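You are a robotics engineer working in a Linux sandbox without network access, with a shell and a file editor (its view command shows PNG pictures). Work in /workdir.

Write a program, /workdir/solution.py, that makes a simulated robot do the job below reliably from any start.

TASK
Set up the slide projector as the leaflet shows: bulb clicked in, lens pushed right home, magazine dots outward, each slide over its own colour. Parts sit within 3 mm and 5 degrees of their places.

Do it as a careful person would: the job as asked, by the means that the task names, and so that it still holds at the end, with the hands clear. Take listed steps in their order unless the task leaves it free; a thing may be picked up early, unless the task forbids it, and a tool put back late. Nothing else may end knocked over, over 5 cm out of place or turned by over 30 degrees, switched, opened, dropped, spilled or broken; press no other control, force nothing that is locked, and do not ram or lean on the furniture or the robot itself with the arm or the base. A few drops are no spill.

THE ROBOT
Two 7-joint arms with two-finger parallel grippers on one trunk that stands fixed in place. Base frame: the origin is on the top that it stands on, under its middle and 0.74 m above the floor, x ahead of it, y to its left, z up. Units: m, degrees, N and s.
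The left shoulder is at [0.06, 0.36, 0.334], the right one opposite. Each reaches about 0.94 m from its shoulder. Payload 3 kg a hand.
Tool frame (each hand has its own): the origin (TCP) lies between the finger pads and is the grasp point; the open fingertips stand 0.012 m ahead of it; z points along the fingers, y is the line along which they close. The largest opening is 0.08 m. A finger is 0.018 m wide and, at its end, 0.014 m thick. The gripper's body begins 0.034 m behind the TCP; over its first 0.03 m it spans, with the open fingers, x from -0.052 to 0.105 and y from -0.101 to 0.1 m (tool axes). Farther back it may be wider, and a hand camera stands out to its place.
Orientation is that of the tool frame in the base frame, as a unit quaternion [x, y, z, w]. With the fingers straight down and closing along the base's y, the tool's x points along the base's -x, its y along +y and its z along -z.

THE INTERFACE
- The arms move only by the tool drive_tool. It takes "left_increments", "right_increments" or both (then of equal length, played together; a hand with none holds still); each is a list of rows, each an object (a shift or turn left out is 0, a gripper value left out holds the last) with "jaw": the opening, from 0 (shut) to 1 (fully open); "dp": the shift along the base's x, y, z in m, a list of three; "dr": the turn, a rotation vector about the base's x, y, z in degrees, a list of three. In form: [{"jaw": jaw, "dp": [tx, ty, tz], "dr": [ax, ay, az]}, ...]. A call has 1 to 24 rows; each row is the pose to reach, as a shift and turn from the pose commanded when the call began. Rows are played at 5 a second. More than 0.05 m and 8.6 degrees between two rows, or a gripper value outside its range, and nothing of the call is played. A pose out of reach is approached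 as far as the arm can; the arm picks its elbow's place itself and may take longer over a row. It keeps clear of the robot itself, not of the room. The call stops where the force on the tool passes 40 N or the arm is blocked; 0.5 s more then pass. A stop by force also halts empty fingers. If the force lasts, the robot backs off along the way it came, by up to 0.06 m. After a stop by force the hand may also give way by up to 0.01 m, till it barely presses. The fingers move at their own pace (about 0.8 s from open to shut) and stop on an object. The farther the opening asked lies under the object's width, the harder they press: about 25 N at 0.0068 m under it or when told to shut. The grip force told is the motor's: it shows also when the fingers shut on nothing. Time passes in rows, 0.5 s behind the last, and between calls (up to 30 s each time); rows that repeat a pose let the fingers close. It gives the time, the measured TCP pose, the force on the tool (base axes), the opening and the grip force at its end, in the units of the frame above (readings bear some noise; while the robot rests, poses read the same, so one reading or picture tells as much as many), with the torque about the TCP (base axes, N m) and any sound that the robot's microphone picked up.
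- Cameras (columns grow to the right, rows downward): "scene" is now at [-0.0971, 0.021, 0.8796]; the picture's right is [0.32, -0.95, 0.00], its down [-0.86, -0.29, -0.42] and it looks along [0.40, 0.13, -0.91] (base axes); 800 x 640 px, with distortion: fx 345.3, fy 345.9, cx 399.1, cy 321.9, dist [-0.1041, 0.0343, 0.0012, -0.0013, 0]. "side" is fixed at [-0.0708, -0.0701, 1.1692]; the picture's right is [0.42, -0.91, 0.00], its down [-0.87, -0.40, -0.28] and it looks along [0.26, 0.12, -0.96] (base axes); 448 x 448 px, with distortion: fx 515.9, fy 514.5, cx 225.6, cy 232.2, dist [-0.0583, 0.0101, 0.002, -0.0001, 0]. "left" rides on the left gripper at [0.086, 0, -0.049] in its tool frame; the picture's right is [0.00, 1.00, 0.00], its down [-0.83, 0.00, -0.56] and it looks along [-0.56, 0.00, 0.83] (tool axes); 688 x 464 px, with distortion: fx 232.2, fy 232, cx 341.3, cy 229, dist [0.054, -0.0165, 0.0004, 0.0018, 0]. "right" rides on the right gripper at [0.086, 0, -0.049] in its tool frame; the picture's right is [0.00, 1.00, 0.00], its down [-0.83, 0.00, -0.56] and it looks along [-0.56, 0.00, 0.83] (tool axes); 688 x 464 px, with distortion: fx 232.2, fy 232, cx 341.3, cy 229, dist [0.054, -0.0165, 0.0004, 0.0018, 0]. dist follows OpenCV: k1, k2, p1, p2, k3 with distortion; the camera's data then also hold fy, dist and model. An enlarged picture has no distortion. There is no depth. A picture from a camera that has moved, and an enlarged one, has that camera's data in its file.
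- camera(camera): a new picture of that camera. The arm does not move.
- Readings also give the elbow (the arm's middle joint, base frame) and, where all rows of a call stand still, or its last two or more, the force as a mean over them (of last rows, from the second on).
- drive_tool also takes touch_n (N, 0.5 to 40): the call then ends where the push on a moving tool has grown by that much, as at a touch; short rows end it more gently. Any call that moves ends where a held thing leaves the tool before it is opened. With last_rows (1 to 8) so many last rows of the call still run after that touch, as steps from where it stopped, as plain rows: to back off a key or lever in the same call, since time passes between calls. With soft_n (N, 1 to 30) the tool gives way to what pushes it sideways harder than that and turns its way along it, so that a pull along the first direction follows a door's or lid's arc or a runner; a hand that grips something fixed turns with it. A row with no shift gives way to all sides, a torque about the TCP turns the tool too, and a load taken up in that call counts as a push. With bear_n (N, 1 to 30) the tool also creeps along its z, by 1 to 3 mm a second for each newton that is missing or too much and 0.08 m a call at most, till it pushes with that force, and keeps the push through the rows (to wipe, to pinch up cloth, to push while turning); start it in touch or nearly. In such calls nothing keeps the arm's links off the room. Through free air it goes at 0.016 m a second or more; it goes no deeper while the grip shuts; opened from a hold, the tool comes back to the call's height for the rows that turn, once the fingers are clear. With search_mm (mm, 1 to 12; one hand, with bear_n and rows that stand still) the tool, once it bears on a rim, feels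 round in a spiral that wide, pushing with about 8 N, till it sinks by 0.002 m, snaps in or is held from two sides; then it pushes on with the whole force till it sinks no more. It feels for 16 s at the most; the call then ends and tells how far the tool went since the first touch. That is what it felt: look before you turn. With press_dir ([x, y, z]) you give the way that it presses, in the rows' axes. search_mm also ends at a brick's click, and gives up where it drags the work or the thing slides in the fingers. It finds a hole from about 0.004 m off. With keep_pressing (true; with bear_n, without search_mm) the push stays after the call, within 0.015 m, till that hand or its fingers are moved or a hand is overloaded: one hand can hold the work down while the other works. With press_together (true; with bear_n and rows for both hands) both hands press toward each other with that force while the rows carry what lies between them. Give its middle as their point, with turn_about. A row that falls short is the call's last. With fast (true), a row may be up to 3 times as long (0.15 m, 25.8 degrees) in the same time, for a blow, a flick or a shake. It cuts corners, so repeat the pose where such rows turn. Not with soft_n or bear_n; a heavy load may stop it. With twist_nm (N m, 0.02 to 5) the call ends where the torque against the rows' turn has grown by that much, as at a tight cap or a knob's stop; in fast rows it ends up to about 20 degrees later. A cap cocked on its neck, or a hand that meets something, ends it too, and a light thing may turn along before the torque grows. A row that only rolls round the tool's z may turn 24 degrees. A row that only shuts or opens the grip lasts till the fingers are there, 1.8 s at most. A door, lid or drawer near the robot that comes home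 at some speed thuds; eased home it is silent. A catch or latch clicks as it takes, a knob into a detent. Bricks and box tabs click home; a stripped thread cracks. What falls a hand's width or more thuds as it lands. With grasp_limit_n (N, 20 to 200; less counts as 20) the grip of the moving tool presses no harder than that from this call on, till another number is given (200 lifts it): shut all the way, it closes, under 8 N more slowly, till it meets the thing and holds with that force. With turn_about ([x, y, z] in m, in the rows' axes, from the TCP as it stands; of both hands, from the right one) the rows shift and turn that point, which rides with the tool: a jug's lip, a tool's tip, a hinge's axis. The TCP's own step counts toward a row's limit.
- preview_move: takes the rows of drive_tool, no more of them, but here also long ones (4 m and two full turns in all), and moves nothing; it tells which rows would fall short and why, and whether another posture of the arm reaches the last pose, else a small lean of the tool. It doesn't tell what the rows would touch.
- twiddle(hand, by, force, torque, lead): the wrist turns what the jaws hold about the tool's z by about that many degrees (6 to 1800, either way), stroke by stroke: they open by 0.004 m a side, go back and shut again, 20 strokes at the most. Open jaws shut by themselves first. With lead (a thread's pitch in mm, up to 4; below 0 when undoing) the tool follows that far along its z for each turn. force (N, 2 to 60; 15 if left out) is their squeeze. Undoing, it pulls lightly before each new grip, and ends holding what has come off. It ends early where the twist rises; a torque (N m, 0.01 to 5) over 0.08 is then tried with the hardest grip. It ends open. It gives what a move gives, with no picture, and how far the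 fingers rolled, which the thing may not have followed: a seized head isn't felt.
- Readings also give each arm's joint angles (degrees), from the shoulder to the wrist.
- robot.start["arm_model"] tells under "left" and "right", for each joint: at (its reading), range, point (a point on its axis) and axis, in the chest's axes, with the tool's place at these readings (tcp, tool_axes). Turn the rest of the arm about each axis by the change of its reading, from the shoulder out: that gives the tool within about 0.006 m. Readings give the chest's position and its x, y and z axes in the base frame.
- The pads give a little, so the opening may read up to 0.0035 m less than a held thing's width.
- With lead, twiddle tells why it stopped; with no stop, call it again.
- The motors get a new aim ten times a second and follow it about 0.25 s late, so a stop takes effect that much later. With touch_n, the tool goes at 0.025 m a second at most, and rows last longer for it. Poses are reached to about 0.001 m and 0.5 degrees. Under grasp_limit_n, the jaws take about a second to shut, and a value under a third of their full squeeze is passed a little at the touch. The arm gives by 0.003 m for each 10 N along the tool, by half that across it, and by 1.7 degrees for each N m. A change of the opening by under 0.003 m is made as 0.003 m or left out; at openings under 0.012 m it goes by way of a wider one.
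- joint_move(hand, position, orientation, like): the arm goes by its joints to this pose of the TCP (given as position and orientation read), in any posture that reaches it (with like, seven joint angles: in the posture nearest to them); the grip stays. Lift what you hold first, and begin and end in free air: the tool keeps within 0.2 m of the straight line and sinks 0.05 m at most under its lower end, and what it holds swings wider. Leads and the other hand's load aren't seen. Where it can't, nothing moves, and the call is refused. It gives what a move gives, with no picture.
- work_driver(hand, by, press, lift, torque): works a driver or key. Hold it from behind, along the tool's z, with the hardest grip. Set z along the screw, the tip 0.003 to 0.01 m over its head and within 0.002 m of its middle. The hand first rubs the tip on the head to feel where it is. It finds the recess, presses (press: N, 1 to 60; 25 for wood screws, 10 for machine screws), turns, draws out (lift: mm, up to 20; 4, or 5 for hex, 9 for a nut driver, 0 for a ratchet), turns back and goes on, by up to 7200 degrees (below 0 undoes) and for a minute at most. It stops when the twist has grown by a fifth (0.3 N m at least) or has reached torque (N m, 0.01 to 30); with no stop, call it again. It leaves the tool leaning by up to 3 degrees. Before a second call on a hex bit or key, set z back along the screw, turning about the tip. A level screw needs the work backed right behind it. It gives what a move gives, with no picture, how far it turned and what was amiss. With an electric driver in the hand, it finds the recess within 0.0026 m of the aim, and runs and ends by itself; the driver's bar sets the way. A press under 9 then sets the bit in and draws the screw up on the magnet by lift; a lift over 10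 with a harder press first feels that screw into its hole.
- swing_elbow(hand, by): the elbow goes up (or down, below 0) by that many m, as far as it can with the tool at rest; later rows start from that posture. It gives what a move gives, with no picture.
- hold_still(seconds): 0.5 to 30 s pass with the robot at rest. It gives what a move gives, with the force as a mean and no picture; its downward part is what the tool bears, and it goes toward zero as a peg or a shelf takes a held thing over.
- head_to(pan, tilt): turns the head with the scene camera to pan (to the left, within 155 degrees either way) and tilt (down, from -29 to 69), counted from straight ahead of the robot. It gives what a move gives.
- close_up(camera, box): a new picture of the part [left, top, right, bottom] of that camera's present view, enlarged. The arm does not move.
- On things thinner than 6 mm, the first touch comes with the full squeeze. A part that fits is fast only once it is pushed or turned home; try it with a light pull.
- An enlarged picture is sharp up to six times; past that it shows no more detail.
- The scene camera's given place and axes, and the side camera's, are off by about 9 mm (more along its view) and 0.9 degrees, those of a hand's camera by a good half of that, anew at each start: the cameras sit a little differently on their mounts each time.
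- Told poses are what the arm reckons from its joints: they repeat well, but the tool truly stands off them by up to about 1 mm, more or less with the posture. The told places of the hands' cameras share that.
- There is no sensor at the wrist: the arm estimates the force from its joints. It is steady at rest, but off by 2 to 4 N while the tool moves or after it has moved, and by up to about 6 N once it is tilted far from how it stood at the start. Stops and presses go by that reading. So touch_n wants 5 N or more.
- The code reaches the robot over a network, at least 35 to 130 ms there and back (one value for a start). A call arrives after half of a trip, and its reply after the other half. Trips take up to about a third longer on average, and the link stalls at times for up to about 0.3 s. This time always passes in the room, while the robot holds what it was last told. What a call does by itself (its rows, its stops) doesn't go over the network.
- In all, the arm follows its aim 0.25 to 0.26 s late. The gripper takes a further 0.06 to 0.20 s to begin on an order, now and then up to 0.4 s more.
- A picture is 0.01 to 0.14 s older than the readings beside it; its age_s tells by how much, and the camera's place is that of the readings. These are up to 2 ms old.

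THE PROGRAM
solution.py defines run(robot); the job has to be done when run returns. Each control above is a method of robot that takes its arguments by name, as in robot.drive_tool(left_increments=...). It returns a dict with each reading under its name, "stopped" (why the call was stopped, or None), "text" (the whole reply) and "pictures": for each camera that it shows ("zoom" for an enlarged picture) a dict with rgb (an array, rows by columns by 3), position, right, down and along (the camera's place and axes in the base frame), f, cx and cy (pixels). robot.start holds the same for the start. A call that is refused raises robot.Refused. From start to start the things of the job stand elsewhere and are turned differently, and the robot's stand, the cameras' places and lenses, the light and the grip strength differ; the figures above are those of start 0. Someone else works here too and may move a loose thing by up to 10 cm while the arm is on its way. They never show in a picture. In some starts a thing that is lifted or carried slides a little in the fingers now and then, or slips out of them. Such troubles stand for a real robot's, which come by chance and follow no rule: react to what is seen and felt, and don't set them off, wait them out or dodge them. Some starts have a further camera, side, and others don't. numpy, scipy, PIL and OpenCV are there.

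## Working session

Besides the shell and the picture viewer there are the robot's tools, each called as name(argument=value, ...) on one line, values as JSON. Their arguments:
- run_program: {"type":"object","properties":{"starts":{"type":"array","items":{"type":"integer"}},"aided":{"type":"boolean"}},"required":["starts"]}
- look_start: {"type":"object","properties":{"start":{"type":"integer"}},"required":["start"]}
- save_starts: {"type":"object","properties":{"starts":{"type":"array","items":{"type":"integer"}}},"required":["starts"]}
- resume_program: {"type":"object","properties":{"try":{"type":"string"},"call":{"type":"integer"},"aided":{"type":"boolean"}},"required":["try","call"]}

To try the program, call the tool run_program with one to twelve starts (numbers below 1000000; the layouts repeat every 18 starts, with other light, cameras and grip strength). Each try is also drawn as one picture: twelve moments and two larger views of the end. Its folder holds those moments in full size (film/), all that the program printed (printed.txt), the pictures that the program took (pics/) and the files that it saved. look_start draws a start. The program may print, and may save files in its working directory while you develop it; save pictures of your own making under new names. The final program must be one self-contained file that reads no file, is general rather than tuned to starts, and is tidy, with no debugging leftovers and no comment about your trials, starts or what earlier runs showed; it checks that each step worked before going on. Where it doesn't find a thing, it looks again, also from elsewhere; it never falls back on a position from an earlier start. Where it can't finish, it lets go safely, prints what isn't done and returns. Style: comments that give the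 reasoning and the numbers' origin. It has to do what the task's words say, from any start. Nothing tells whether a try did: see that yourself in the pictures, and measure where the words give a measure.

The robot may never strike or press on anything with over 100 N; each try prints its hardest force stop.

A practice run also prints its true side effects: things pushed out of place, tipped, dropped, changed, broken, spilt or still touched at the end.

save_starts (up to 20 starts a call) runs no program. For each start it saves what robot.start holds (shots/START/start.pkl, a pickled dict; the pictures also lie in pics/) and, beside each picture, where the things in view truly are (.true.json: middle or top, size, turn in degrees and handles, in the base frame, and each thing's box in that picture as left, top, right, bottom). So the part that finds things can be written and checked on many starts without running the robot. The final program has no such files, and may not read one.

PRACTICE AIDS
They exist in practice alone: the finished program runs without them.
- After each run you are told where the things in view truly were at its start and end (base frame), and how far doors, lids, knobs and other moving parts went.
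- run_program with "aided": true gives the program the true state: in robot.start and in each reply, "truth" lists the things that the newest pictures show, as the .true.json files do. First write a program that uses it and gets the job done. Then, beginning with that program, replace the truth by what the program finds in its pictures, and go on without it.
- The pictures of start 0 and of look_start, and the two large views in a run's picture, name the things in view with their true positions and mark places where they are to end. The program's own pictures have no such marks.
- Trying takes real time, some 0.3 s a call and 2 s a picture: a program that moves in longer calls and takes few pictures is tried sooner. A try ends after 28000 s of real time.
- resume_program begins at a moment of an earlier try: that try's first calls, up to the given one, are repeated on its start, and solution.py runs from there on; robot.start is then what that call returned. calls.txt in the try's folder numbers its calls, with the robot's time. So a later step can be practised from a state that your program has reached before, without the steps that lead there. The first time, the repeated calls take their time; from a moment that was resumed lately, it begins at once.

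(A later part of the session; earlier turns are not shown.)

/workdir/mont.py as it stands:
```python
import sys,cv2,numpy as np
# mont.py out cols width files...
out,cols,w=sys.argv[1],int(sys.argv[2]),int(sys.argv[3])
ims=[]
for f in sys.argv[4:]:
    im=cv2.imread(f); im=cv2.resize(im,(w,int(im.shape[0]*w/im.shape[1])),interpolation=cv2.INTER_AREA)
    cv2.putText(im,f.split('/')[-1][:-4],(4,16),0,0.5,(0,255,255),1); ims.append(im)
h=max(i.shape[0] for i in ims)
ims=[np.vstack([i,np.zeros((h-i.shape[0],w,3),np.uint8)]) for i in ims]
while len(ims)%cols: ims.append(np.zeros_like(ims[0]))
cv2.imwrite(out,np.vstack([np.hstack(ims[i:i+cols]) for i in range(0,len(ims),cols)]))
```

```bash
cd /workdir; cat devtail.py; cat lg.sh; ./lg.sh 030_start13 1 110 200
```

```text
# ================================================================ development harness
import pickle, time, sys, re
np.set_printoptions(precision=3, suppress=True, linewidth=200)
NAMES = {'slide projector': 'projector', 'condenser lens': 'condenser', 'lamp house cover': 'cover', 'projection lens': 'lens', 'slide magazine': 'magazine', 'projector bulb': 'bulb'}
import builtins
LOG = open('log.txt', 'w')
def print(*a):
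    builtins.print(*a, file=LOG, flush=True)
    if str(a[0]).startswith(('Setback', 'Not done', 'The proj')): builtins.print(*a)
COUNT = [0]; T0 = time.time()
def overlay(shot, shape, T, screens):
    im = np.ascontiguousarray(shot.rgb[..., ::-1])
    m = Marks(shape, T, shot, 0.001, screens, most=5000)
    if len(m.index):
        for p, a in zip(m.pixels, m.agreement(np.zeros(len(m.index)), 0.0005).max(1)):
            cv2.circle(im, tuple((p * 16).astype(int)), 16, (0, 255, 0) if a > 0.4 else (0, 0, 255), -1, cv2.LINE_AA, 4)
    return im
def truth_pose(t, bulb_yaw=0):
    n = NAMES.get(t['name'], t['name']); c = np.array(t['centre']); T = pose(c) @ turn('z', t['yaw'])
    if n == 'bulb': return n, pose(c) @ turn('z', bulb_yaw) @ turn('y', 90) if t['tilt'] > 45 else pose(c)
    if n == 'lens': return n, T @ turn('y', 90)
    if n in ('condenser', 'heat filter') or n.endswith(' slide'): return n, T
    return n, T @ shift(z=-t['size'][2] / 2)
_measure = Scout.measure
def measure(self, shot, part, spread, reach, axes=None, blur=0.00025, seeds=range(6)):
    who = sys._getframe(1).f_code.co_name
    r = _measure(self, shot, part, spread, reach, axes, blur, seeds)
    if who == 'confirm' and (r.share < 0.15 or shows(part, r, True)): return r
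    if who != 'fitted': record(self, shot, part, self.where(part), r, spread, reach, axes, who)
    return r
_climb = Scout.climb
def climb(self, shot, part, starts, spread, reach, blur, worth, rounds, axes=None):
    r = _climb(self, shot, part, starts, spread, reach, blur, worth, rounds, axes)
    if r[0] > 0 and (shot.size[0] < 1000 or part.last is not None) and r[1].found > 0.3: record(self, shot, part, starts[0], r[1], spread, reach, axes, 'climb%d w%.3f' % (rounds, r[0]))
    return r
Scout.climb = climb
def record(self, shot, part, T0, r, spread, reach, axes, who):
    T, found, share = r
    screens = self.screens(T0[:3, 3], part)
    COUNT[0] += 1
    name = 'f%03d_%s' % (COUNT[0], part.name.replace(' ', '_'))
    cv2.imwrite(name + '.jpg', overlay(shot, part.shape, T, screens))
    pickle.dump(dict(jpg=cv2.imencode('.jpg', shot.rgb, [1, 96])[1], f=shot.f, centre=shot.centre, pose=shot.pose, boxes=shot.boxes, balls=shot.balls, T0=T0, T=T, spread=spread, reach=reach, screens=screens, axes=axes, part=part.name, who=who, found=found, share=share), open(name + '.pkl', 'wb'))
    A = pose(T0[:3, 3]) if axes is None else axes
    D = inv(A) @ T @ inv(T0) @ A
    tr = [truth_pose(t)[1][:3, 3] for t in self.rig.read.get('truth', []) if NAMES.get(t['name'], t['name']) == part.name]
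    print('   ', name, who, 'found %.2f share %.2f' % (found, share), 'moved', (D[:3, 3] * 1000).round(1), Rotation.from_matrix(D[:3, :3]).as_rotvec(degrees=True).round(1), 'vs truth' if tr else '', ((T[:3, 3] - tr[0]) * 1000).round(1) if tr else '')
Scout.measure = measure
_do = Rig.do
SKIP = re.compile(r'^(hardest press|left_|right_|chest|head pan|time:|stops so far|(left|right) joints allow)')
CALLS = [0]
def do(self, control, **a):
    try: r = _do(self, control, **a)
    except Setback as e:
        print('      > REFUSED', control, str(e)[:150]); raise
    if control == 'joint_move' and np.abs(self.angles(a['hand']) - a['like']).max() > 8: print('      > unlike', (self.angles(a['hand']) - a['like']).round())
    if control not in ('close_up', 'preview_move'):
        for l in r.get('text', '').split('\n'):
            if l and not SKIP.match(l):
                print('      >', control, '%.1f' % r.get('time', 0), l.replace('the force on the tool changed by as much as was asked', 'TOUCH').replace("; the commanded pose now lies on the row's line, as far along as the tool got", '')[:200])
    return r
Rig.do = do
def show(x):
    if isinstance(x, Part): return x.name
    if isinstance(x, Visit): return 'visit %.1f %s' % (x.cost, x.angles.round() if x.poses else '')
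    if isinstance(x, Grip): return 'grip w%.0f c%.1f' % (x.width * 1000, x.cost)
    if isinstance(x, (str, bool, np.bool_)) or x is None: return str(x)
    if isinstance(x, float): return '%.3g' % x
    if isinstance(x, tuple): return ' '.join(map(show, x))
    return ''
def trace(cls, name, before=True, after=None):
    f = getattr(cls, name)
    def g(self, *a, **k):
        rig = getattr(self, 'rig', self)
        if before: print('==' if name == 'install' else ' ', name, show(a), 't %.0f real %.0f' % (rig.read['time'], time.time() - T0))
        r = f(self, *a, **k)
        if after: print('  ', name, '->', after(self, r, *a))
        return r
    setattr(cls, name, g)
def surveyed(self, r):
    tr = dict(truth_pose(t) for t in self.rig.read.get('truth', []) if 'yaw' in t)
    return '; '.join('%s %s%s' % (p.name, (self.where(p)[:3, 3] * 1000).round().astype(int), ' d%.0f' % (1000 * apart(self.where(p), tr[p.name])[0]) if p.name in tr else '') for p in self.known() if p.holder is None)
LAST = [None]
def keep(self, r):
    s = r; name = 'o%03d' % COUNT[0]
    pickle.dump(dict(jpg=cv2.imencode('.jpg', s.rgb, [1, 96])[1], f=s.f, centre=s.centre, pose=s.pose, boxes=s.boxes, balls=s.balls, truth=self.read.get('truth')), open(name + '.pkl', 'wb'))
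    cv2.imwrite(name + '.jpg', np.ascontiguousarray(s.rgb[..., ::-1]))
    return self.head_aligned
for n in 'install put_in set_down hand_over clear_way recover inspect look_out show_face'.split(): trace(Job, n)
trace(Job, 'survey', True, surveyed)
trace(Rig, 'overview', False, keep)
for n in 'plan_pick read_dots'.split(): trace(Job, n, False, lambda s, r, *a: show(a[:1]) + ' ' + show(r))
trace(Rig, 'calibrate', False, lambda s, r, h: '%s %s %s' % (h, r, (s.mount[h][:3, 3] * 1000).round(1)))
trace(Job, 'grasp', False, lambda s, r, h, *a: 'width %.1f' % (s.rig.width(h) * 1000))
trace(Job, 'push_home', False, lambda s, r, h, p, l, f: '%s off %s force %s' % (r, ((inv(s.where(p.home))[:3, :3] @ (s.rig.tool(h) - s.entry_poses(p, l, p.T)[-1])[:3, 3]) * 1000).round(1), s.rig.read[h + '_force']))
def dumpstate(job, name):
    def ref(h): return h.name if isinstance(h, Part) else h
    parts = {n: dict(T=p.T, holder=ref(p.holder), grip=tuple(p.grip) if p.grip else None, gi=([g is p.grip for g in p.grips + p.spare] + [True]).index(True), level=p.level, sure=p.sure, fast=p.fast, last=p.last, decoys=p.decoys, seat=p.seat) for n, p in job.kit.items()}
    read = {k: v for k, v in job.rig.read.items() if k != 'pictures'}
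    pickle.dump(dict(parts=parts, walls=job.walls, racks={p.name: b for p, b in job.racks.items()}, bare=job.bare, failures=job.failures, area=job.area, table=job.table, read=read, mount=job.rig.mount, head=job.rig.head), open(name, 'wb'))
JOB = [None]; _init = Job.__init__
def init(self, rig): _init(self, rig); JOB[0] = self
Job.__init__ = init
def sinit(self, *a):
    Exception.__init__(self, *a)
    if JOB[0]: dumpstate(JOB[0], 's%03d.pkl' % COUNT[0])
Setback.__init__ = sinit
_end = Job.end_shows
def end_shows(self, plate):
    pic = self.picture; box_ = []
    self.picture = lambda *a: box_.append(pic(*a)) or box_[-1]
    r = _end(self, plate); del self.picture
    shot, T = box_[0], self.where(plate)
    tips = apply(T, SIGNS * plate.boxes[0][1] * [0, 1, 1]); tip = tips[np.argmin(shot.project(tips)[:, 1])]
    beyond = unit(np.cross(shot.pose[:3, 0], tip - shot.eye)); along = np.arange(-0.005, 0.004, 0.0002)
    shown = shot.sample(shot.channels, shot.project(tip + along[:, None] * beyond)); d = np.linalg.norm((shown - shown[:5].mean(0)) * [0.4, 1, 1], axis=1)
    record(self, shot, plate, T, Sighting(T, 0, 0), None, None, None, 'end %s at %.1f max %.2f' % (r, 1000 * along[np.argmax(d > 0.25)], d.max()))
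    return r
Job.end_shows = end_shows
#!/bin/bash
# lg.sh run from to
sed -n "$2,$3p" runs/$1/log.txt | sed -e 's/ (the readings are from after the stop)//; s/; the commanded pose is now the measured one//; s/  */ /g' | cut -c1-${4:-170}
 calibrate -> left True [ 87.2 -4.5 -48.9]
 calibrate -> right True [ 93.1 -1.1 -49.4]
 recover t 13 real 7
 survey t 14 real 7
 overview -> True
 survey -> leaflet [643 -72 0]; projector [ 258 -123 1] d1; cover [400 179 0] d1; magazine [ 490 -523 0] d5; lens [ 427 -145 21] d4; red slide [ 337 -412 29] d1; blue slide [ 354 -447 29] d3; yellow s
== install bulb t 14 real 48
 inspect projector t 14 real 48
 f001_projector refine found 0.70 share 1.00 moved [ 0.2 0.9 -0.3] [0.2 0. 0.2] vs truth [-0.2 1. 0.5]
 plan_pick -> bulb 21 right grip w57 c4.0 visit 6.0 [ 35. 38. 43. 127. -108. 11. 78.]
 f002_bulb refine found 0.81 share 1.00 moved [ 1.9 -1. 0.7] [-0. 0. 0.7] vs truth [ 0.6 -0. 0.6]
 grasp -> width 56.5
 f003_bulb check_hold found 0.62 share 0.97 moved [-1.2 -0.7 1.3] [-0. 1.1 -0.1] vs truth [ 0.2 1.4 -0.1]
 set_down bulb t 54 real 69
 > drive_tool 74.3 stopped in row 9 (right hand): TOUCH
 f004_bulb refine found 0.82 share 1.00 moved [0.7 8.2 1.6] [-0. -0.1 -0.4] vs truth [-0.3 0.2 1.6]
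 plan_pick -> bulb 8.56 right grip w28 c4.1 visit 1.7 [-56. 31. 22. 131. -45. -3. 14.]
 f005_bulb refine found 0.79 share 1.00 moved [-0.6 -0.3 -0.8] [-0. -0.2 0.1] vs truth [-0.9 -0.2 0.9]
 f006_magazine refine found 0.63 share 0.17 moved [-3.1 2.8 -0.2] [ 0. -0.1 0.4] vs truth [ 0.1 -1. 0.2]
 grasp -> width 27.1
 f007_bulb check_hold found 0.56 share 1.00 moved [-0.2 -0.1 0.8] [-0. -0.5 -0.2] vs truth [ 0.1 -0.3 0.9]
 put_in bulb visit 2.9 [ 10. 7. 10. 154. 24. 82. 10.] t 96 real 103
 f008_bulb check_hold found 0.49 share 1.00 moved [-0.2 0. 1.1] [ 0. -0.7 0.1] vs truth [ 0.5 -0.4 0.2]
 f009_bulb climb15 w0.524 found 0.87 share 1.00 moved [0.1 0.1 6.3] [ 0.2 18.9 -1.6] vs truth [-5.9 0.6 -0.7]
 f010_projector check_home found 0.64 share 0.48 moved [-0. -0.6 0.5] [-0.1 0. -0.1] vs truth [-0.2 0.4 1. ]
 f011_bulb check_hold found 0.78 share 1.00 moved [ 0.1 0. -0.1] [-0. -0.1 0. ] vs truth [-4.8 1.4 -2.5]
 f012_projector check_home found 0.67 share 0.46 moved [ 0.1 0.1 -0.3] [-0.1 0. 0.1] vs truth [-0.1 0.5 0.7]
 > drive_tool 112.5 stopped in row 6 (right hand): TOUCH
 push_home -> False off [-0.1 0. 16.1] force [0.4, -0.9, -0.2]
 f013_bulb check_hold found 0.81 share 1.00 moved [ 0.1 0. -0.1] [-0. -0. 0.] vs truth [-5.1 1.3 -2.7]
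 f014_projector check_home found 0.66 share 0.48 moved [ 0.1 -0.2 -0.2] [-0. 0. -0.1] vs truth [-0. 0.2 0.5]
 > drive_tool 117.6 stopped in row 7 (right hand): TOUCH
 > drive_tool 134.5 the right tool went since the first touch: [-0.0029, -0.0001, -0.0006]
 > drive_tool 135.8 stopped in row 3 (right hand): TOUCH
 push_home -> False off [ 0.1 2.6 16.4] force [-0.8, -2.0, -1.0]
Setback: the bulb doesn't go in.
 recover t 138 real 140
 survey t 139 real 140
 overview -> True
 survey -> leaflet [643 -72 0]; projector [ 258 -123 0] d1; cover [400 179 0] d1; magazine [ 487 -520 0] d1; lens [ 427 -145 21] d4; red slide [ 337 -412 29] d1; blue slide [ 354 -447 29] d3; yellow s
== install bulb t 144 real 151
 f015_bulb check_hold found 0.84 share 1.00 moved [ 0.4 0. -0.3] [-0. 0.1 0. ] vs truth [-1.5 -0.1 -6. ]
 put_in bulb visit 5.7 [ 10. -9. 15. 163. 26. 70. 14.] t 144 real 152
 f016_bulb check_hold found 0.75 share 1.00 moved [ 0.2 -0. -0.2] [-0. -0. -0.] vs truth [-5. 0.4 -2.7]
 f017_projector check_home found 0.63 share 0.63 moved [0.2 0.2 0.5] [ 0.1 -0. 0. ] vs truth [0.2 0.5 1. ]
 f018_bulb check_hold found 0.79 share 1.00 moved [ 0.1 0. -0.2] [-0. -0. 0.] vs truth [-4.8 0.5 -2.2]
 f019_projector check_home found 0.68 share 0.48 moved [-0. -0.2 -0.4] [-0.1 0. -0. ] vs truth [0.1 0.3 0.6]
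 > drive_tool 159.7 stopped in row 7 (right hand): TOUCH
 push_home -> False off [-0.2 -0.2 15.8] force [-1.8, -1.7, -0.2]
 f020_bulb check_hold found 0.79 share 1.00 moved [ 0.1 0. -0.2] [-0. -0. 0.] vs truth [-4.7 1. -1.9]
 f021_projector check_home found 0.67 share 0.47 moved [-0.2 -0. 0.1] [-0. 0. 0.] vs truth [-0. 0.3 0.7]
 > drive_tool 164.9 stopped in row 7 (right hand): TOUCH
 > drive_tool 182.0 the right tool went since the first touch: [0.0005, 0.0003, 0.0]
 push_home -> False off [ 0.1 0.3 14. ] force [-1.0, -1.8, -0.6]
Setback: the bulb doesn't go in.
 recover t 184 real 183
 survey t 186 real 183
 overview -> True
 survey -> leaflet [643 -72 0]; projector [ 258 -123 1] d1; cover [400 179 0] d1; magazine [ 487 -520 0] d1; lens [ 427 -145 21] d4; red slide [ 337 -412 29] d1; blue slide [ 354 -447 29] d3; yellow s
== install bulb t 190 real 193
 f022_bulb check_hold found 0.85 share 1.00 moved [ 0.4 0. -0.5] [0. 0.1 0. ] vs truth [-2. -0.1 -5.9]
 put_in bulb visit 9.6 [ 11. -9. 14. 163. 25. 70. 14.] t 190 real 195
 f023_bulb check_hold found 0.72 share 1.00 moved [ 0.1 -0. -0.4] [ 0. 0. -0.] vs truth [-5. 1.1 -2.6]
 f024_projector check_home found 0.63 share 0.64 moved [-0.3 0.1 0.3] [ 0.1 -0. 0. ] vs truth [-0.3 0.3 1. ]
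 f025_bulb check_hold found 0.79 share 1.00 moved [ 0.1 -0. -0.3] [ 0. 0. -0.] vs truth [-4.7 1.1 -2.1]
 f026_projector check_home found 0.67 share 0.47 moved [ 0.2 -0. -0.4] [-0.1 0. 0.1] vs truth [-0.1 0.3 0.6]
 > drive_tool 206.2 stopped in row 7 (right hand): TOUCH
 push_home -> False off [-0. 0.5 15.6] force [-1.2, -2.4, -1.0]
 f027_bulb check_hold found 0.81 share 1.00 moved [ 0.1 -0. -0.3] [ 0. 0. -0.] vs truth [-5.2 1.2 -2.2]
 f028_projector check_home found 0.66 share 0.47 moved [ 0. -0.1 0.1] [ 0. 0. -0.1] vs truth [-0.1 0.3 0.7]
 > drive_tool 211.2 stopped in row 6 (right hand): TOUCH
 > drive_tool 228.4 the right tool went since the first touch: [-0.0032, -0.0003, -0.0006]
 > drive_tool 229.4 stopped in row 2 (right hand): TOUCH
 push_home -> False off [-0.9 2.8 16.1] force [-0.8, -0.8, -1.6]
Setback: the bulb doesn't go in.
 recover t 232 real 225
 survey t 233 real 226
 overview -> True
 survey -> leaflet [643 -72 0]; projector [ 258 -123 1] d1; cover [400 179 0] d1; magazine [ 487 -520 0] d1; lens [ 427 -145 21] d4; red slide [ 337 -412 29] d1; blue slide [ 354 -447 29] d3; yellow s
== install bulb t 238 real 237
 f029_bulb check_hold found 0.85 share 1.00 moved [ 0.3 -0. -0.5] [ 0. 0.2 -0. ] vs truth [-1.7 0.2 -5.8]
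 set_down bulb t 238 real 239
 > drive_tool 272.1 stopped in row 11 (right hand): TOUCH
 f030_bulb refine found 0.11 share 1.00 moved [7.9 0.7 2.5] [-0.5 2.9 0. ] vs truth [-23.1 -1.3 17. ]
 f031_bulb climb5 w0.126 found 0.67 share 1.00 moved [-4.8 0.4 0.1] [ 0. -0.1 -2.5] vs truth [1.6 0.1 0.1]
 f032_bulb climb12 w0.142 found 0.49 share 1.00 moved [-6.2 -0.8 4.2] [ -3.3 -32.3 -8.3] vs truth [ 0.2 -1.1 4.2]
 f033_bulb refine found 0.70 share 1.00 moved [-0.9 -0.3 2.4] [-0. 0. -0.2] vs truth [ 0.6 -0.2 2.5]
 plan_pick -> bulb 9.95 left grip w28 c4.1 visit 1.3 [ 1. 23. -1. 124. 1. 58. -180.]
 f034_bulb refine found 0.76 share 1.00 moved [ 0.1 -0.2 -1.8] [-0. 0.4 0.1] vs truth [ 0.7 -0.4 0.7]
 grasp -> width 27.0
 f035_bulb check_hold found 0.53 share 1.00 moved [-0.2 -0. 0.8] [-0. -0.3 -0.1] vs truth [ 0.1 -0.1 0.4]
 f036_bulb climb15 w0.512 found 0.85 share 1.00 moved [ 2. -0. 5.6] [-0. 22.1 -0.1] vs truth [ 1.2 -0. -6.8]
 put_in bulb visit 3.8 [ 92. 55. -37. 72. 40. 106. 9.] t 304 real 305
 f037_bulb check_hold found 0.74 share 1.00 moved [-0.5 -0. 0.6] [ 0. -0.1 -0. ] vs truth [-4.7 5.4 -2.4]
 f038_projector check_home found 0.58 share 0.87 moved [-0.5 0.3 -0.2] [ 0. -0.1 0.1] vs truth [-0.6 0.5 0.5]
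 f039_bulb check_hold found 0.73 share 1.00 moved [-0.6 0. 0.8] [ 0. -0.2 0.1] vs truth [-5.3 5.2 -2.5]
 f040_projector check_home found 0.59 share 0.74 moved [ 0. -0.1 -0.1] [-0. 0. -0.] vs truth [-0.6 0.4 0.4]
 > drive_tool 324.3 stopped in row 6 (left hand): TOUCH
 push_home -> False off [-0.4 0.2 15.8] force [-0.9, 1.8, -0.2]
 f041_bulb check_hold found 0.74 share 1.00 moved [-0.6 0. 0.8] [ 0. -0.1 0.1] vs truth [-4.7 5.1 -2.6]
 f042_projector check_home found 0.57 share 0.74 moved [ 0.3 0.1 -0.1] [ 0. -0. -0.] vs truth [-0.3 0.5 0.3]
 > drive_tool 329.6 stopped in row 7 (left hand): TOUCH
 > drive_tool 333.8 the left tool went since the first touch: [0.0039, -0.0027, -0.0083]
 > drive_tool 333.8 stopped in row 2 (left hand): it sank and bears again, or is held from two sides
 > drive_tool 335.3 stopped in row 5 (left hand): TOUCH
 push_home -> False off [-2.8 -3.7 16. ] force [-0.6, 1.0, -0.7]
Setback: the bulb doesn't go in.
 recover t 338 real 329
 survey t 339 real 330
 overview -> True
```

```bash
cd /workdir; cd runs/030_start13; python3 ../../mont.py ../../v/a.png 3 520 f007_bulb.jpg f008_bulb.jpg f009_bulb.jpg f035_bulb.jpg f036_bulb.jpg f037_bulb.jpg; cd ../..; grep -n "def bulb_shape" -A22 src/parts.py; cat src/edges.py
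```

```text
84:def bulb_shape():
85-    """Along z: base, flange, glass, cap."""
86-    s = Shape(1.0)
87-    s.drum(O, "z", 7.8, -27.6, -17.6, rims=(True, False))
88-    s.ring(O, "z", 6.9, -28.5, (0, -1), (1, -1))
89-    s.drum(O, "z", 12.2, -17.6, -12.6)
90-    s.drum(O, "z", 13.9, -8, 20, rims=(False, False), tone=COOL)
91-    s.ring(O, "z", 13.9, 18.2, (1, 0), (1, 0))
92-    s.ring(O, "z", 7, 20, (1, 0), (0, 1), 6.8, tone=COOL)
93-    s.paint("brass", -3, 3, -3, 3, -25, -18)
94-    s.paint("black", -4, 4, -4, 4, 24, 24)
95-    s.paint("glass", -7, 7, -7, 7, -2, 10)
96-    return s
97-
98-
99-def lens_shape():
100-    """Along z: the tube, then the ribbed ring with the glass in its end."""
101-    s = Shape(1.5)
102-    s.drum(O, "z", 18, -34.5, 4)
103-    s.ring(O, "z", 16.5, -36, (0, -1), (1, -1))
104-    s.drum(O, "z", 22.8, 4, 34.8)
105-    s.ring(O, "z", 17.8, 35.8, (0, 1), (0, 1))
106-    s.paint("black", -13, 13, -13, 13, 14, 28)


# ---------------------------------------------------------------- fitting a part's edges to pictures
class Shape:
    """A part as the camera sees it: points on its edges, and convex solids that hide what lies behind.

    Each point has the edge's direction, the normals of the two faces that meet there, a radius if the edge
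    is rounded, and a tone. A rounded edge, and a cylinder's flank, show only as an outline. The tone says
    how the part differs from whatever lies beyond its outline (see Shot.channels); 0 stands for unknown.
    Its spots are points that show a colour from whichever side. All sizes are given in mm.
    """

    def __init__(self, spacing=2.0):
        self.spacing, self.rows, self.solids, self.spots, self.key = spacing, [], [], {}, None

    def paint(self, colour, *limits):
        """Spots all through a box; "not red" marks where the red has to end. The first box is what to look for."""
        ranges = [np.linspace(a, b, min(int(abs(b - a) / 6) + 1, 5)) for a, b in zip(limits[::2], limits[1::2])]
        spots = np.array(list(itertools.product(*ranges))) / 1000
        self.spots[colour] = np.vstack([self.spots.get(colour, spots[:0]), spots])
        self.key = self.key or (colour, spots.mean(0))

    def edge(self, points, along, normal1, normal2, radius=0.0, tone=(0, 0, 0), outline=False, printed=False):
        points = np.atleast_2d(points) / 1000
        for side in (1, -1) if radius else (0,):
            columns = [along, normal1, normal2, tone, [radius / 1000, side, outline, printed]]
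            self.rows.append(np.hstack([points] + [np.broadcast_to(c, (len(points), np.shape(c)[-1])) for c in columns]))

    def line(self, a, b, *args, **kwargs):
        a, b = np.array(a, float), np.array(b, float)
        n = max(1, int(round(np.linalg.norm(b - a) / self.spacing)))
        self.edge(a + (np.arange(n)[:, None] + 0.5) / n * (b - a), unit(b - a), *args, **kwargs)

    def solid(self, corners):
        planes = ConvexHull(np.array(corners, float) / 1000).equations
        self.solids.append(np.unique(planes.round(7), axis=0))

    def block(self, x0, x1, y0, y1, z0, z1, radius=0.0, edges=True, **kwargs):
        low, high = np.minimum([x0, y0, z0], [x1, y1, z1]), np.maximum([x0, y0, z0], [x1, y1, z1])
        middle, half = (low + high) / 2, (high - low) / 2 - radius
        self.solid([middle + s * (half + radius * axis) for s in SIGNS for axis in np.eye(3)])
        for i, j, k in ((0, 1, 2), (1, 2, 0), (2, 0, 1)) if edges else ():
            for s in SIGNS[SIGNS[:, i] < 0]:
                n1, n2 = np.eye(3)[j] * s[j], np.eye(3)[k] * s[k]
                a = middle + s * half
                self.line(a, a + 2 * half * np.eye(3)[i], n1, n2, radius, **kwargs)

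    def bar(self, section, start, end, axes, ends=True, **kwargs):
        """A convex section (a, b) drawn out from start to end; axes names the axes of a, b and the length."""
        A = np.eye(3)[["xyz".index(c) for c in axes]]
        section = np.array(section, float)
        self.solid([np.append(p, c) @ A for p in section for c in (start, end)])
        sides = np.roll(section, -1, 0) - section
        normals = unit(sides[:, ::-1] * [1, -1])
        normals *= np.sign((normals * (section - section.mean(0))).sum(1))[:, None]
        normals = np.column_stack([normals, np.zeros(len(section))]) @ A
        for i, p in enumerate(section):
            self.line(np.append(p, start) @ A, np.append(p, end) @ A, normals[i - 1], normals[i], **kwargs)
            for c, way in ((start, np.sign(start - end)), (end, np.sign(end - start))) if ends else ():
                self.line(np.append(p, c) @ A, np.append(p + sides[i], c) @ A, normals[i], way * A[2], **kwargs)

    def ring(self, centre, axis, r, at, normal1, normal2, radius=0.0, **kwargs):
        """A circular edge about an axis; the normals are (outward, along the axis)."""
        u, v, w = np.roll(np.eye(3), -"xyz".index(axis) - 1, 0)
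        angle = np.linspace(0, 2 * np.pi, max(8, int(2 * np.pi * r / self.spacing)), endpoint=False)[:, None]
        out = np.cos(angle) * u + np.sin(angle) * v
        n1, n2 = (unit(n[0] * out + n[1] * w) for n in (normal1, normal2))
        self.edge(centre + at * w + r * out, np.cross(w, out), n1, n2, radius, **kwargs)
        return centre + at * w + r * out

    def drum(self, centre, axis, r, start, end, rims=(True, True), flanks=True, hides=True, **kwargs):
        u, v, w = np.roll(np.eye(3), -"xyz".index(axis) - 1, 0)
        centre = np.array(centre, float)
        if hides:
            self.solid([centre + c * w + r * (np.cos(a) * u + np.sin(a) * v)
                        for a in np.arange(16) * np.pi / 8 for c in (start, end)])
        if flanks:
            self.line(centre + start * w, centre + end * w, [0, 0, 0], [0, 0, 0], r, **kwargs)
        for shown, at, way in zip(rims, (start, end), (-1, 1)):
            if shown:
                self.ring(centre, axis, r, at, (1, 0), (0, way), **kwargs)

    def seen_from(self, eye):
        """Edge points as seen from eye, their directions, outward normals and tones, and which of them show."""
        rows = np.vstack(self.rows)
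        points, along, n1, n2, tone = (rows[:, i:i + 3] for i in range(0, 15, 3))
        radius, side, outline, printed = rows[:, 15:].T
        view = eye - points
        across = view - (view * along).sum(1)[:, None] * along
        distance = np.maximum(np.linalg.norm(across, axis=1), 1e-6)
        across /= distance[:, None]
        lean = np.minimum(radius / distance, 1)[:, None]
        out = lean * across + np.sqrt(1 - lean ** 2) * side[:, None] * np.cross(along, across)
        front1, front2 = (n1 * view).sum(1) > 0, (n2 * view).sum(1) > 0
        rounded = radius > 0
        shows = np.where(rounded, ((out * n1).sum(1) >= 0) & ((out * n2).sum(1) >= 0),
                         np.where(outline > 0, front1 != front2, front1 | front2))
        shows &= distance > 0.25 * np.linalg.norm(view, axis=1)  # an edge seen end-on tells nothing
        shows &= (printed == 0) | ((n1 * unit(view)).sum(1) > 0.3)  # nor does print on a face seen edge-on
        points = points + radius[:, None] * out
        shows[shows] = ~hidden(points[shows], eye, self.solids)
        tone = tone * (rounded | (front1 != front2))[:, None]
        return points, along, np.where(rounded[:, None], out, n1 + n2), tone, shows


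def hidden(points, eye, solids, skin=0.0003):
    """Which points have a convex solid between them and the eye; a solid's skin doesn't hide."""
    out = np.zeros(len(points), bool)
    for planes in solids:
        here = points @ planes[:, :3].T + planes[:, 3] + skin
        there = planes[:, :3] @ eye + planes[:, 3] + skin
        with np.errstate(divide="ignore", invalid="ignore"):
            cross = here / (here - there)
        enter = np.where(here > 0, np.where(there > 0, 2, cross), 0).max(1)
        leave = np.where((there > 0) & (here <= 0), cross, 1).min(1)
        out |= enter < leave
    return out


def box_solids(boxes):
    """Boxes as convex solids."""
    return [np.column_stack([n, -n @ T[:3, 3] - np.tile(half, 2)])
            for T, half in boxes for n in [np.vstack([T[:3, :3].T, -T[:3, :3].T])]]


def told_pose(picture):
    return squared(pose(picture["position"], np.array([picture["right"], picture["down"], picture["along"]]).T))


class Shot:
    """An enlarged picture (these have no distortion) and where it was taken from."""

    def __init__(self, picture, T):
        self.pose = T
        self.rgb = np.asarray(picture["rgb"])
        self.f, self.centre = picture["f"], np.array([picture["cx"], picture["cy"]])
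        self.size = np.array(self.rgb.shape[1::-1])
        self.boxes, self.balls = [], np.zeros((0, 4))  # the robot's own parts, which may be in the way
        r, g, b = np.moveaxis(np.log(cv2.GaussianBlur(self.rgb.astype(np.float32), (0, 0), 0.8) + 30), -1, 0)
        # Brightness, warmth and greenness. Shade changes only the first, so the two others weigh more.
        self.channels = np.dstack([(r + g + b) / 3, (r - b) * 1.2, (g - (r + b) / 2) * 1.5])

    @property
    def eye(self):
        return self.pose[:3, 3]

    def project(self, points):
        local = ((points - self.eye).reshape(-1, 3) @ self.pose[:3, :3]).reshape(np.shape(points))
        return local[..., :2] / np.maximum(local[..., 2:], 1e-4) * self.f + self.centre

    def rays(self, pixels):
        xy = (np.asarray(pixels, float) - self.centre) / self.f
        return np.concatenate([xy, np.ones_like(xy[..., :1])], -1) @ self.pose[:3, :3].T

    def on_level(self, pixels, z):
        """Where the pixels' rays meet the level z."""
        rays = self.rays(pixels)
        return self.eye + rays * ((z - self.eye[2]) / np.minimum(rays[..., 2], -1e-3))[..., None]

    def sees(self, points, screens=(), border=4):
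        pixels = self.project(points)
        ok = ((pixels > border) & (pixels < self.size - 1 - border)).all(1)
        ok[ok] = ~hidden(points[ok], self.eye, box_solids(self.boxes) + list(screens))
        if len(self.balls):
            way = points - self.eye
            to_ball = self.balls[:, :3] - self.eye
            s = np.clip(way @ to_ball.T / (way ** 2).sum(1)[:, None], 0, 1)
            miss = np.linalg.norm(s[..., None] * way[:, None] - to_ball, axis=-1)
            ok &= (miss > self.balls[:, 3]).all(1)
        return ok

    def sample(self, image, pixels):
        flat = pixels.reshape(-1, pixels.shape[-2], 2).astype(np.float32)
        values = cv2.remap(image, flat[..., 0], flat[..., 1], cv2.INTER_LINEAR, borderMode=cv2.BORDER_REPLICATE)
        return values.reshape(pixels.shape[:-1] + image.shape[2:])


class Marks:
    """For each visible edge point of a posed shape: the picture's best edges across it, within `reach` (m)."""

    def __init__(self, shape, T, shot, reach, screens=(), most=900):
        points, along, outward, tone, shows = shape.seen_from(apply(inv(T), shot.eye))
        self.expected = shows.sum()
        shows[shows] = shot.sees(apply(T, points[shows]), screens)
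        self.index = np.nonzero(shows)[0]
        if len(self.index) > most:
            self.index = self.index[np.linspace(0, len(self.index) - 1, most).astype(int)]
        self.shot, self.points, self.share = shot, points[self.index], shows.sum() / max(self.expected, 1)
        along, outward, tone = along[self.index], outward[self.index], tone[self.index]
        self.pixels = shot.project(apply(T, self.points))
        if not len(self.index):
            return
        tangent = unit(shot.project(apply(T, self.points + 1e-4 * along)) - self.pixels + 1e-12)
        self.normal = tangent[:, ::-1] * [1, -1]
        beyond = shot.project(apply(T, self.points + 1e-4 * outward)) - self.pixels
        self.normal *= np.where((beyond * self.normal).sum(1) < 0, -1, 1)[:, None]
        self.scale = shot.f / np.median(apply(inv(shot.pose) @ T, self.points)[:, 2])  # pixels for a metre
        n = int(np.ceil(max(reach * self.scale, 3))) + 2
        across = self.pixels[:, None] + np.arange(-n, n + 1)[:, None] * self.normal[:, None]
        profile = np.mean([shot.sample(shot.channels, across + s * tangent[:, None]) for s in range(-4, 5, 2)], 0)
        step = profile[:, :-2] - profile[:, 2:]
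        slope = np.linalg.norm(step, axis=-1)
        left, middle, right = slope[:, :-2], slope[:, 1:-1], slope[:, 2:]
        # Any clear edge counts about the same; a step of 0.06 (a few grey levels) counts half.
        strength = np.where((middle > left) & (middle >= right), middle ** 2 / (middle ** 2 + 0.06 ** 2), 0)
        strength *= np.where((step[:, 1:-1] * tone[:, None]).sum(-1) < 0, 0.1, 1)
        offset = np.arange(-n + 2, n - 1) + 0.5 * (left - right) / np.minimum(left - 2 * middle + right, -1e-9)
        best = np.argsort(-strength, 1)[:, :6]
        self.strength = np.take_along_axis(strength, best, 1)
        self.offset = np.where(self.strength > 0, np.take_along_axis(offset, best, 1), 1e3)

    def shifts(self, T):
        """How far each point moves across its edge, in pixels, if the part stands at T."""
        return ((self.shot.project(apply(T, self.points)) - self.pixels) * self.normal).sum(1)

    def slopes(self, T, axes):
        """The points' shifts for each metre along, and radian about, these axes (a pose in the shape's frame)."""
        return np.stack([self.shifts(T @ axes @ twist(d * 1e-6) @ inv(axes)) * 1e6 for d in np.eye(6)], 1)

    def width(self, blur):
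        return max(blur * self.scale, 0.8)

    def agreement(self, shifts, blur):
        """For each point and edge, 0 to 1: how well that edge of the picture lies within about `blur` (m) of it."""
        return self.strength / (1 + ((self.offset - shifts[:, None]) / self.width(blur)) ** 2) ** 2

    def scores(self, moves, slopes, blur):
        """The summed agreement for many moves at once, from some 200 of the points."""
        every = len(self.index) // 200 + 1
        shifts = np.float32(moves @ slopes[::every].T / self.width(blur))
        best = np.zeros_like(shifts)
        for strength, offset in zip(np.float32(self.strength[::every].T), np.float32(self.offset[::every].T / self.width(blur))):
            np.maximum(best, strength / np.square(1 + np.square(offset - shifts)), out=best)
        return best.mean(1) * len(self.index)


def fit(shape, T, shots, spread, reach, screens=(), axes=None, blur=0.00025, seed=0):
    """Move a shape until its edges lie on the pictures' edges.

    spread is how far the true pose may be from T, in m and degrees, along and about the given axes (a pose;
    the base's axes through the shape's origin if left out); reach is how far the edges are sought. Gives the
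    pose, the share of the visible edge points that found an edge there, and the share that was in view.
    """
    spread = np.append(spread[:3], np.radians(spread[3:])) + 1e-7
    prior = pose(T[:3, 3]) if axes is None else axes
    axes = inv(T) @ prior
    rng = np.random.default_rng(seed)

    def departure(T):
        D = inv(prior) @ T @ axes
        return np.append(D[:3, 3], Rotation.from_matrix(D[:3, :3]).as_rotvec())

    for stage in range(4):
        marks = [m for m in (Marks(shape, T, s, reach, screens) for s in shots) if len(m.index) >= 8]
        if not marks:
            return T, 0.0, 0.0
        slopes = [m.slopes(T, axes) for m in marks]
        count = sum(len(m.index) for m in marks)
        move, start = np.zeros(6), departure(T)
        if stage == 0 and reach > 0.001:
            # Parallel edges make false fits, so try many poses at once and close in on the best few.
            leverage = np.sqrt(np.mean(np.vstack([(J / m.scale) ** 2 for J, m in zip(slopes, marks)]), 0))
            step, kept = np.minimum(spread, 0.4 * reach / (leverage + 1e-9)), np.zeros((1, 6))
            for narrow in (1, 0.45, 0.2, 0.1):
                tries = np.vstack([kept, kept[rng.integers(len(kept), size=500)] + rng.normal(size=(500, 6)) * step * narrow])
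                score = sum(m.scores(tries, J, max(reach * narrow * 0.25, blur)) for J, m in zip(slopes, marks)) / count
                kept = tries[np.argsort(0.002 * (((tries + start) / spread) ** 2).sum(1) - score)[:12]]
            move = kept[0]
        for width in (2.5, 2, 1.5, 1, 1, 1) if stage < 2 else (1, 1, 1):
            H, g = np.diag(spread ** -2.0), -(move + start) / spread ** 2
            for J, m in zip(slopes, marks):
                shifts = J @ move
                w = m.agreement(shifts, blur * width)
                pull = (w * (m.offset - shifts[:, None])).sum(1) / (w.sum(1) + 1e-9)
                # Neighbouring points err alike, so ten of them count as one measurement.
                w = w.max(1) / m.width(blur) ** 2 * 0.1
                H += (J.T * w) @ J
                g += J.T @ (w * pull)
            move = move + np.linalg.solve(H, g)
        T = squared(T @ axes @ twist(move) @ inv(axes))
        reach = max(reach / 3, 4 * blur)
    found = sum(m.agreement(J @ move, 2 * blur).max(1).sum() for J, m in zip(slopes, marks)) / count
    return T, found, max(m.share for m in marks)
```

View /workdir/v/a.png

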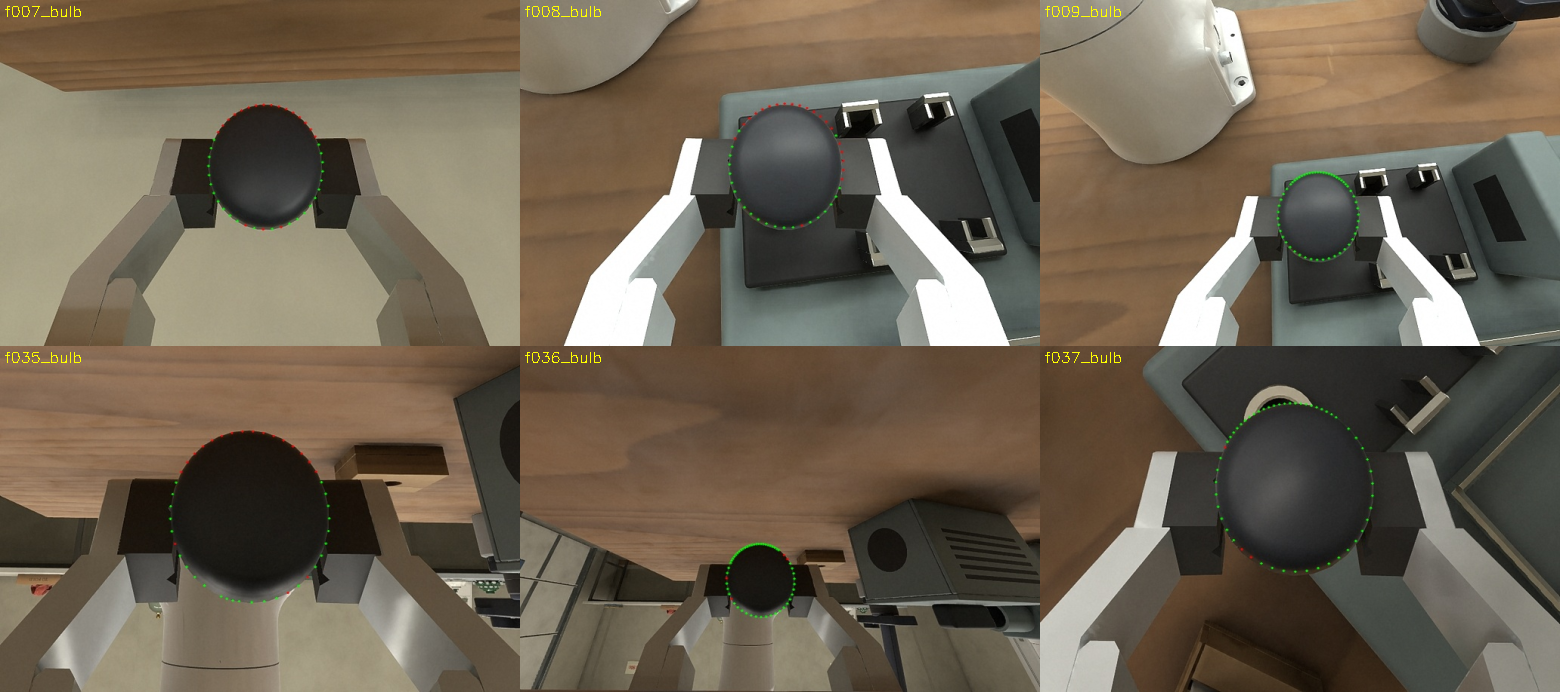

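```bash
cd /workdir; grep -n "^== install" runs/030_start14/log.txt | head -20; n=$(grep -n "^== install blue" runs/030_start14/log.txt | head -1 | cut -d: -f1); ./lg.sh 030_start14 $n $((n+60)) 190
```

```text
7:== install bulb t 11 real 43
43:== install condenser t 158 real 154
57:== install heat filter t 195 real 180
71:== install cover t 234 real 208
85:== install lens t 275 real 239
102:== install magazine t 346 real 286
125:== install white slide t 434 real 346
142:== install yellow slide t 487 real 381
159:== install green slide t 536 real 413
175:== install blue slide t 578 real 441
205:== install magazine t 646 real 495
224:== install magazine t 769 real 604
252:== install magazine t 930 real 756
351:== install magazine t 1470 real 1239
467:== install magazine t 2168 real 1834
== install blue slide t 578 real 441
 plan_pick -> blue slide 18.5 right grip w3 c2.0 visit 3.5 [ 7. 25. -10. 148. 20. 81. -1.]
 f088_blue_slide refine found 0.89 share 0.60 moved [ 0.2 0.1 -0.2] [-0.3 0. -0.8] vs truth [-0.5 -0.3 -0.2]
 f089_red_slide refine found 0.96 share 0.60 moved [ 0.5 0.4 -0.3] [-0.2 -0.1 -0.5] vs truth [-0. 0.4 -0.3]
 grasp -> width 2.2
 put_in blue slide visit 13.1 [ 75. 64. -5. 51. -18. 134. -22.] t 599 real 450
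 f090_magazine check_home found 0.75 share 0.23 moved [-0.5 -0. -0.2] [-0. 0. -0.] vs truth [-0.1 -0.3 0.2]
 f091_blue_slide end True at 0.6 max 1.01 found 0.00 share 0.00 moved [-0. 0. 0.] [0. 0. 0.] vs truth [-0.1 1.3 -0.1]
 f092_magazine check_home found 0.73 share 0.39 moved [0.1 0.1 0. ] [-0. 0. -0.] vs truth [ 0. -0.2 0.2]
 > drive_tool 617.0 stopped in row 8 (right hand): TOUCH
 push_home -> True off [-0.1 -0.2 0.2] force [-3.2, 1.3, 3.7]
 > drive_tool 619.3 right hand out of reach, approached as far as the arm can: row 3 (row 3: the arm is stretched; short by 0.003 m and 0.0 degrees)
 f093_magazine check_home found 0.51 share 0.58 moved [ 0.3 -0.9 -0.2] [ 0. -0. -0.2] vs truth [ 0.4 -0.1 0. ]
 inspect blue slide t 620 real 464
 f094_blue_slide refine found 0.21 share 0.61 moved [0.2 1.6 0.2] [-1.2 0.1 -0. ] vs truth [-112.5 -13.4 -1.8]
 f095_blue_slide climb5 w0.062 found 0.84 share 0.54 moved [ -6.8 -10. -0. ] [ 0. -0. -0.] vs truth [ 8.7 -7.7 -52. ]
 f096_blue_slide climb12 w0.490 found 0.88 share 1.00 moved [ 0.5 -2.8 1.9] [-66.2 31.6 -4.6] vs truth [ 6.8 -2.3 -0.1]
 f097_blue_slide refine found 0.72 share 0.97 moved [-8.3 5.8 -2.9] [ 1.6 2.1 -0.5] vs truth [-1.5 3.6 -3. ]
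Setback: the blue slide isn't right home.
 recover t 634 real 480
 survey t 634 real 480
 overview -> True
 f098_magazine confirm found 0.25 share 0.64 moved [ 3. -4.5 0.1] [ 0.1 0. -0.5] vs truth [-105.6 -18.6 -2.9]
 f099_blue_slide confirm found 0.38 share 0.94 moved [ 3.2 -4. 0.1] [-0. -0. 0.2] vs truth [ 1.7 -0.4 -2.9]
 f100_yellow_slide confirm found 0.12 share 0.55 moved [-1.1 -2.2 -0.1] [ 0. -0. 1.] vs truth [-115.7 -26.6 -5.1]
 f101_green_slide confirm found 0.12 share 0.57 moved [-1.4 4.3 0. ] [-0. -0. 0.9] vs truth [-120. -32.4 -8.1]
 f102_white_slide confirm found 0.19 share 0.57 moved [-0.5 -1.1 -0. ] [ 0. -0. 3.] vs truth [-109.2 -5.7 0. ]
 f103_blue_slide climb5 w0.040 found 0.42 share 0.86 moved [ 0. -0. -0.1] [0.1 0.1 3. ] vs truth [ 38.7 9. -52.1]
 f104_blue_slide climb12 w0.085 found 0.55 share 0.81 moved [-21.4 -15.1 45.6] [ -91. 48.1 -145.7] vs truth [ 12.7 3.1 -18.9]
 survey -> leaflet [584 13 0]; projector [288 64 0] d1; red slide [ 167 -253 29] d0; blue slide [415 136 62] d23; lamp block [210 395 0]
== install magazine t 646 real 495
 inspect magazine t 646 real 495
 f105_magazine refine found 0.12 share 0.73 moved [ 1.4 3.2 -2. ] [-1.7 0.1 0.1] vs truth [-107.2 -10.9 -5. ]
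Setback: the magazine isn't where it was.
 recover t 663 real 513
 survey t 663 real 513
 overview -> True
 look_out magazine t 678 real 533
 f106_magazine climb12 w0.016 found 0.41 share 0.59 moved [-15.9 67.6 71.2] [ 28.6 -28.1 30.2] vs truth [-38.3 -15.9 68.2]
 look_out magazine t 696 real 548
 f107_magazine climb5 w0.005 found 0.35 share 0.56 moved [7.6 4.8 0. ] [-0.1 -0. 1.8] vs truth [ 54. -46.3 -53. ]
 f108_magazine climb12 w0.021 found 0.43 share 0.37 moved [-2.6 1.5 2.9] [-9.7 4.5 7.4] vs truth [ -5.6 -20.3 -50.1]
 look_out magazine t 708 real 557
 f109_magazine climb5 w0.001 found 0.42 share 0.05 moved [-9.3 -2.2 0.1] [ 0. 0. 16.5] vs truth [ 10.7 43.6 -52.9]
 look_out magazine t 726 real 575
 f110_magazine climb12 w0.008 found 0.46 share 0.26 moved [ 52.1 -149.1 5.9] [ 2. 12.3 -3.2] vs truth [-13.5 -95.8 -47.1]
 look_out magazine t 748 real 590
 f111_magazine climb12 w0.011 found 0.48 share 0.65 moved [ 87.6 110.7 108.2] [ 26.6 -58. 114.3] vs truth [-127.2 -29.7 55.2]
 survey -> leaflet [584 13 0] d3; projector [288 64 0] d1; magazine [271 102 108] d142; red slide [ 167 -253 29] d0; blue slide [415 136 62] d23; lamp block [210 395 0] d1
== install magazine t 769 real 604
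 inspect magazine t 769 real 604
 f112_magazine refine found 0.10 share 0.74 moved [ 3.1 -4.4 0.6] [ 0.7 0.3 -0.8] vs truth [-124.1 -34.2 55.8]
Setback: the magazine isn't where it was.
 recover t 780 real 619
 survey t 780 real 619
 overview -> True
 f113_magazine climb12 w0.015 found 0.32 share 0.75 moved [-28.4 7.7 51.1] [ 7.5 14.2 24.4] vs truth [-57.9 -21.5 76.1]
 look_out magazine t 794 real 635
 look_out magazine t 811 real 652
 f114_magazine climb12 w0.009 found 0.40 share 0.42 moved [ -6.9 19.5 -38.4] [ 1.6 1.4 -1.3] vs truth [ -9.6 22.8 -41.4]
 look_out magazine t 826 real 669
```

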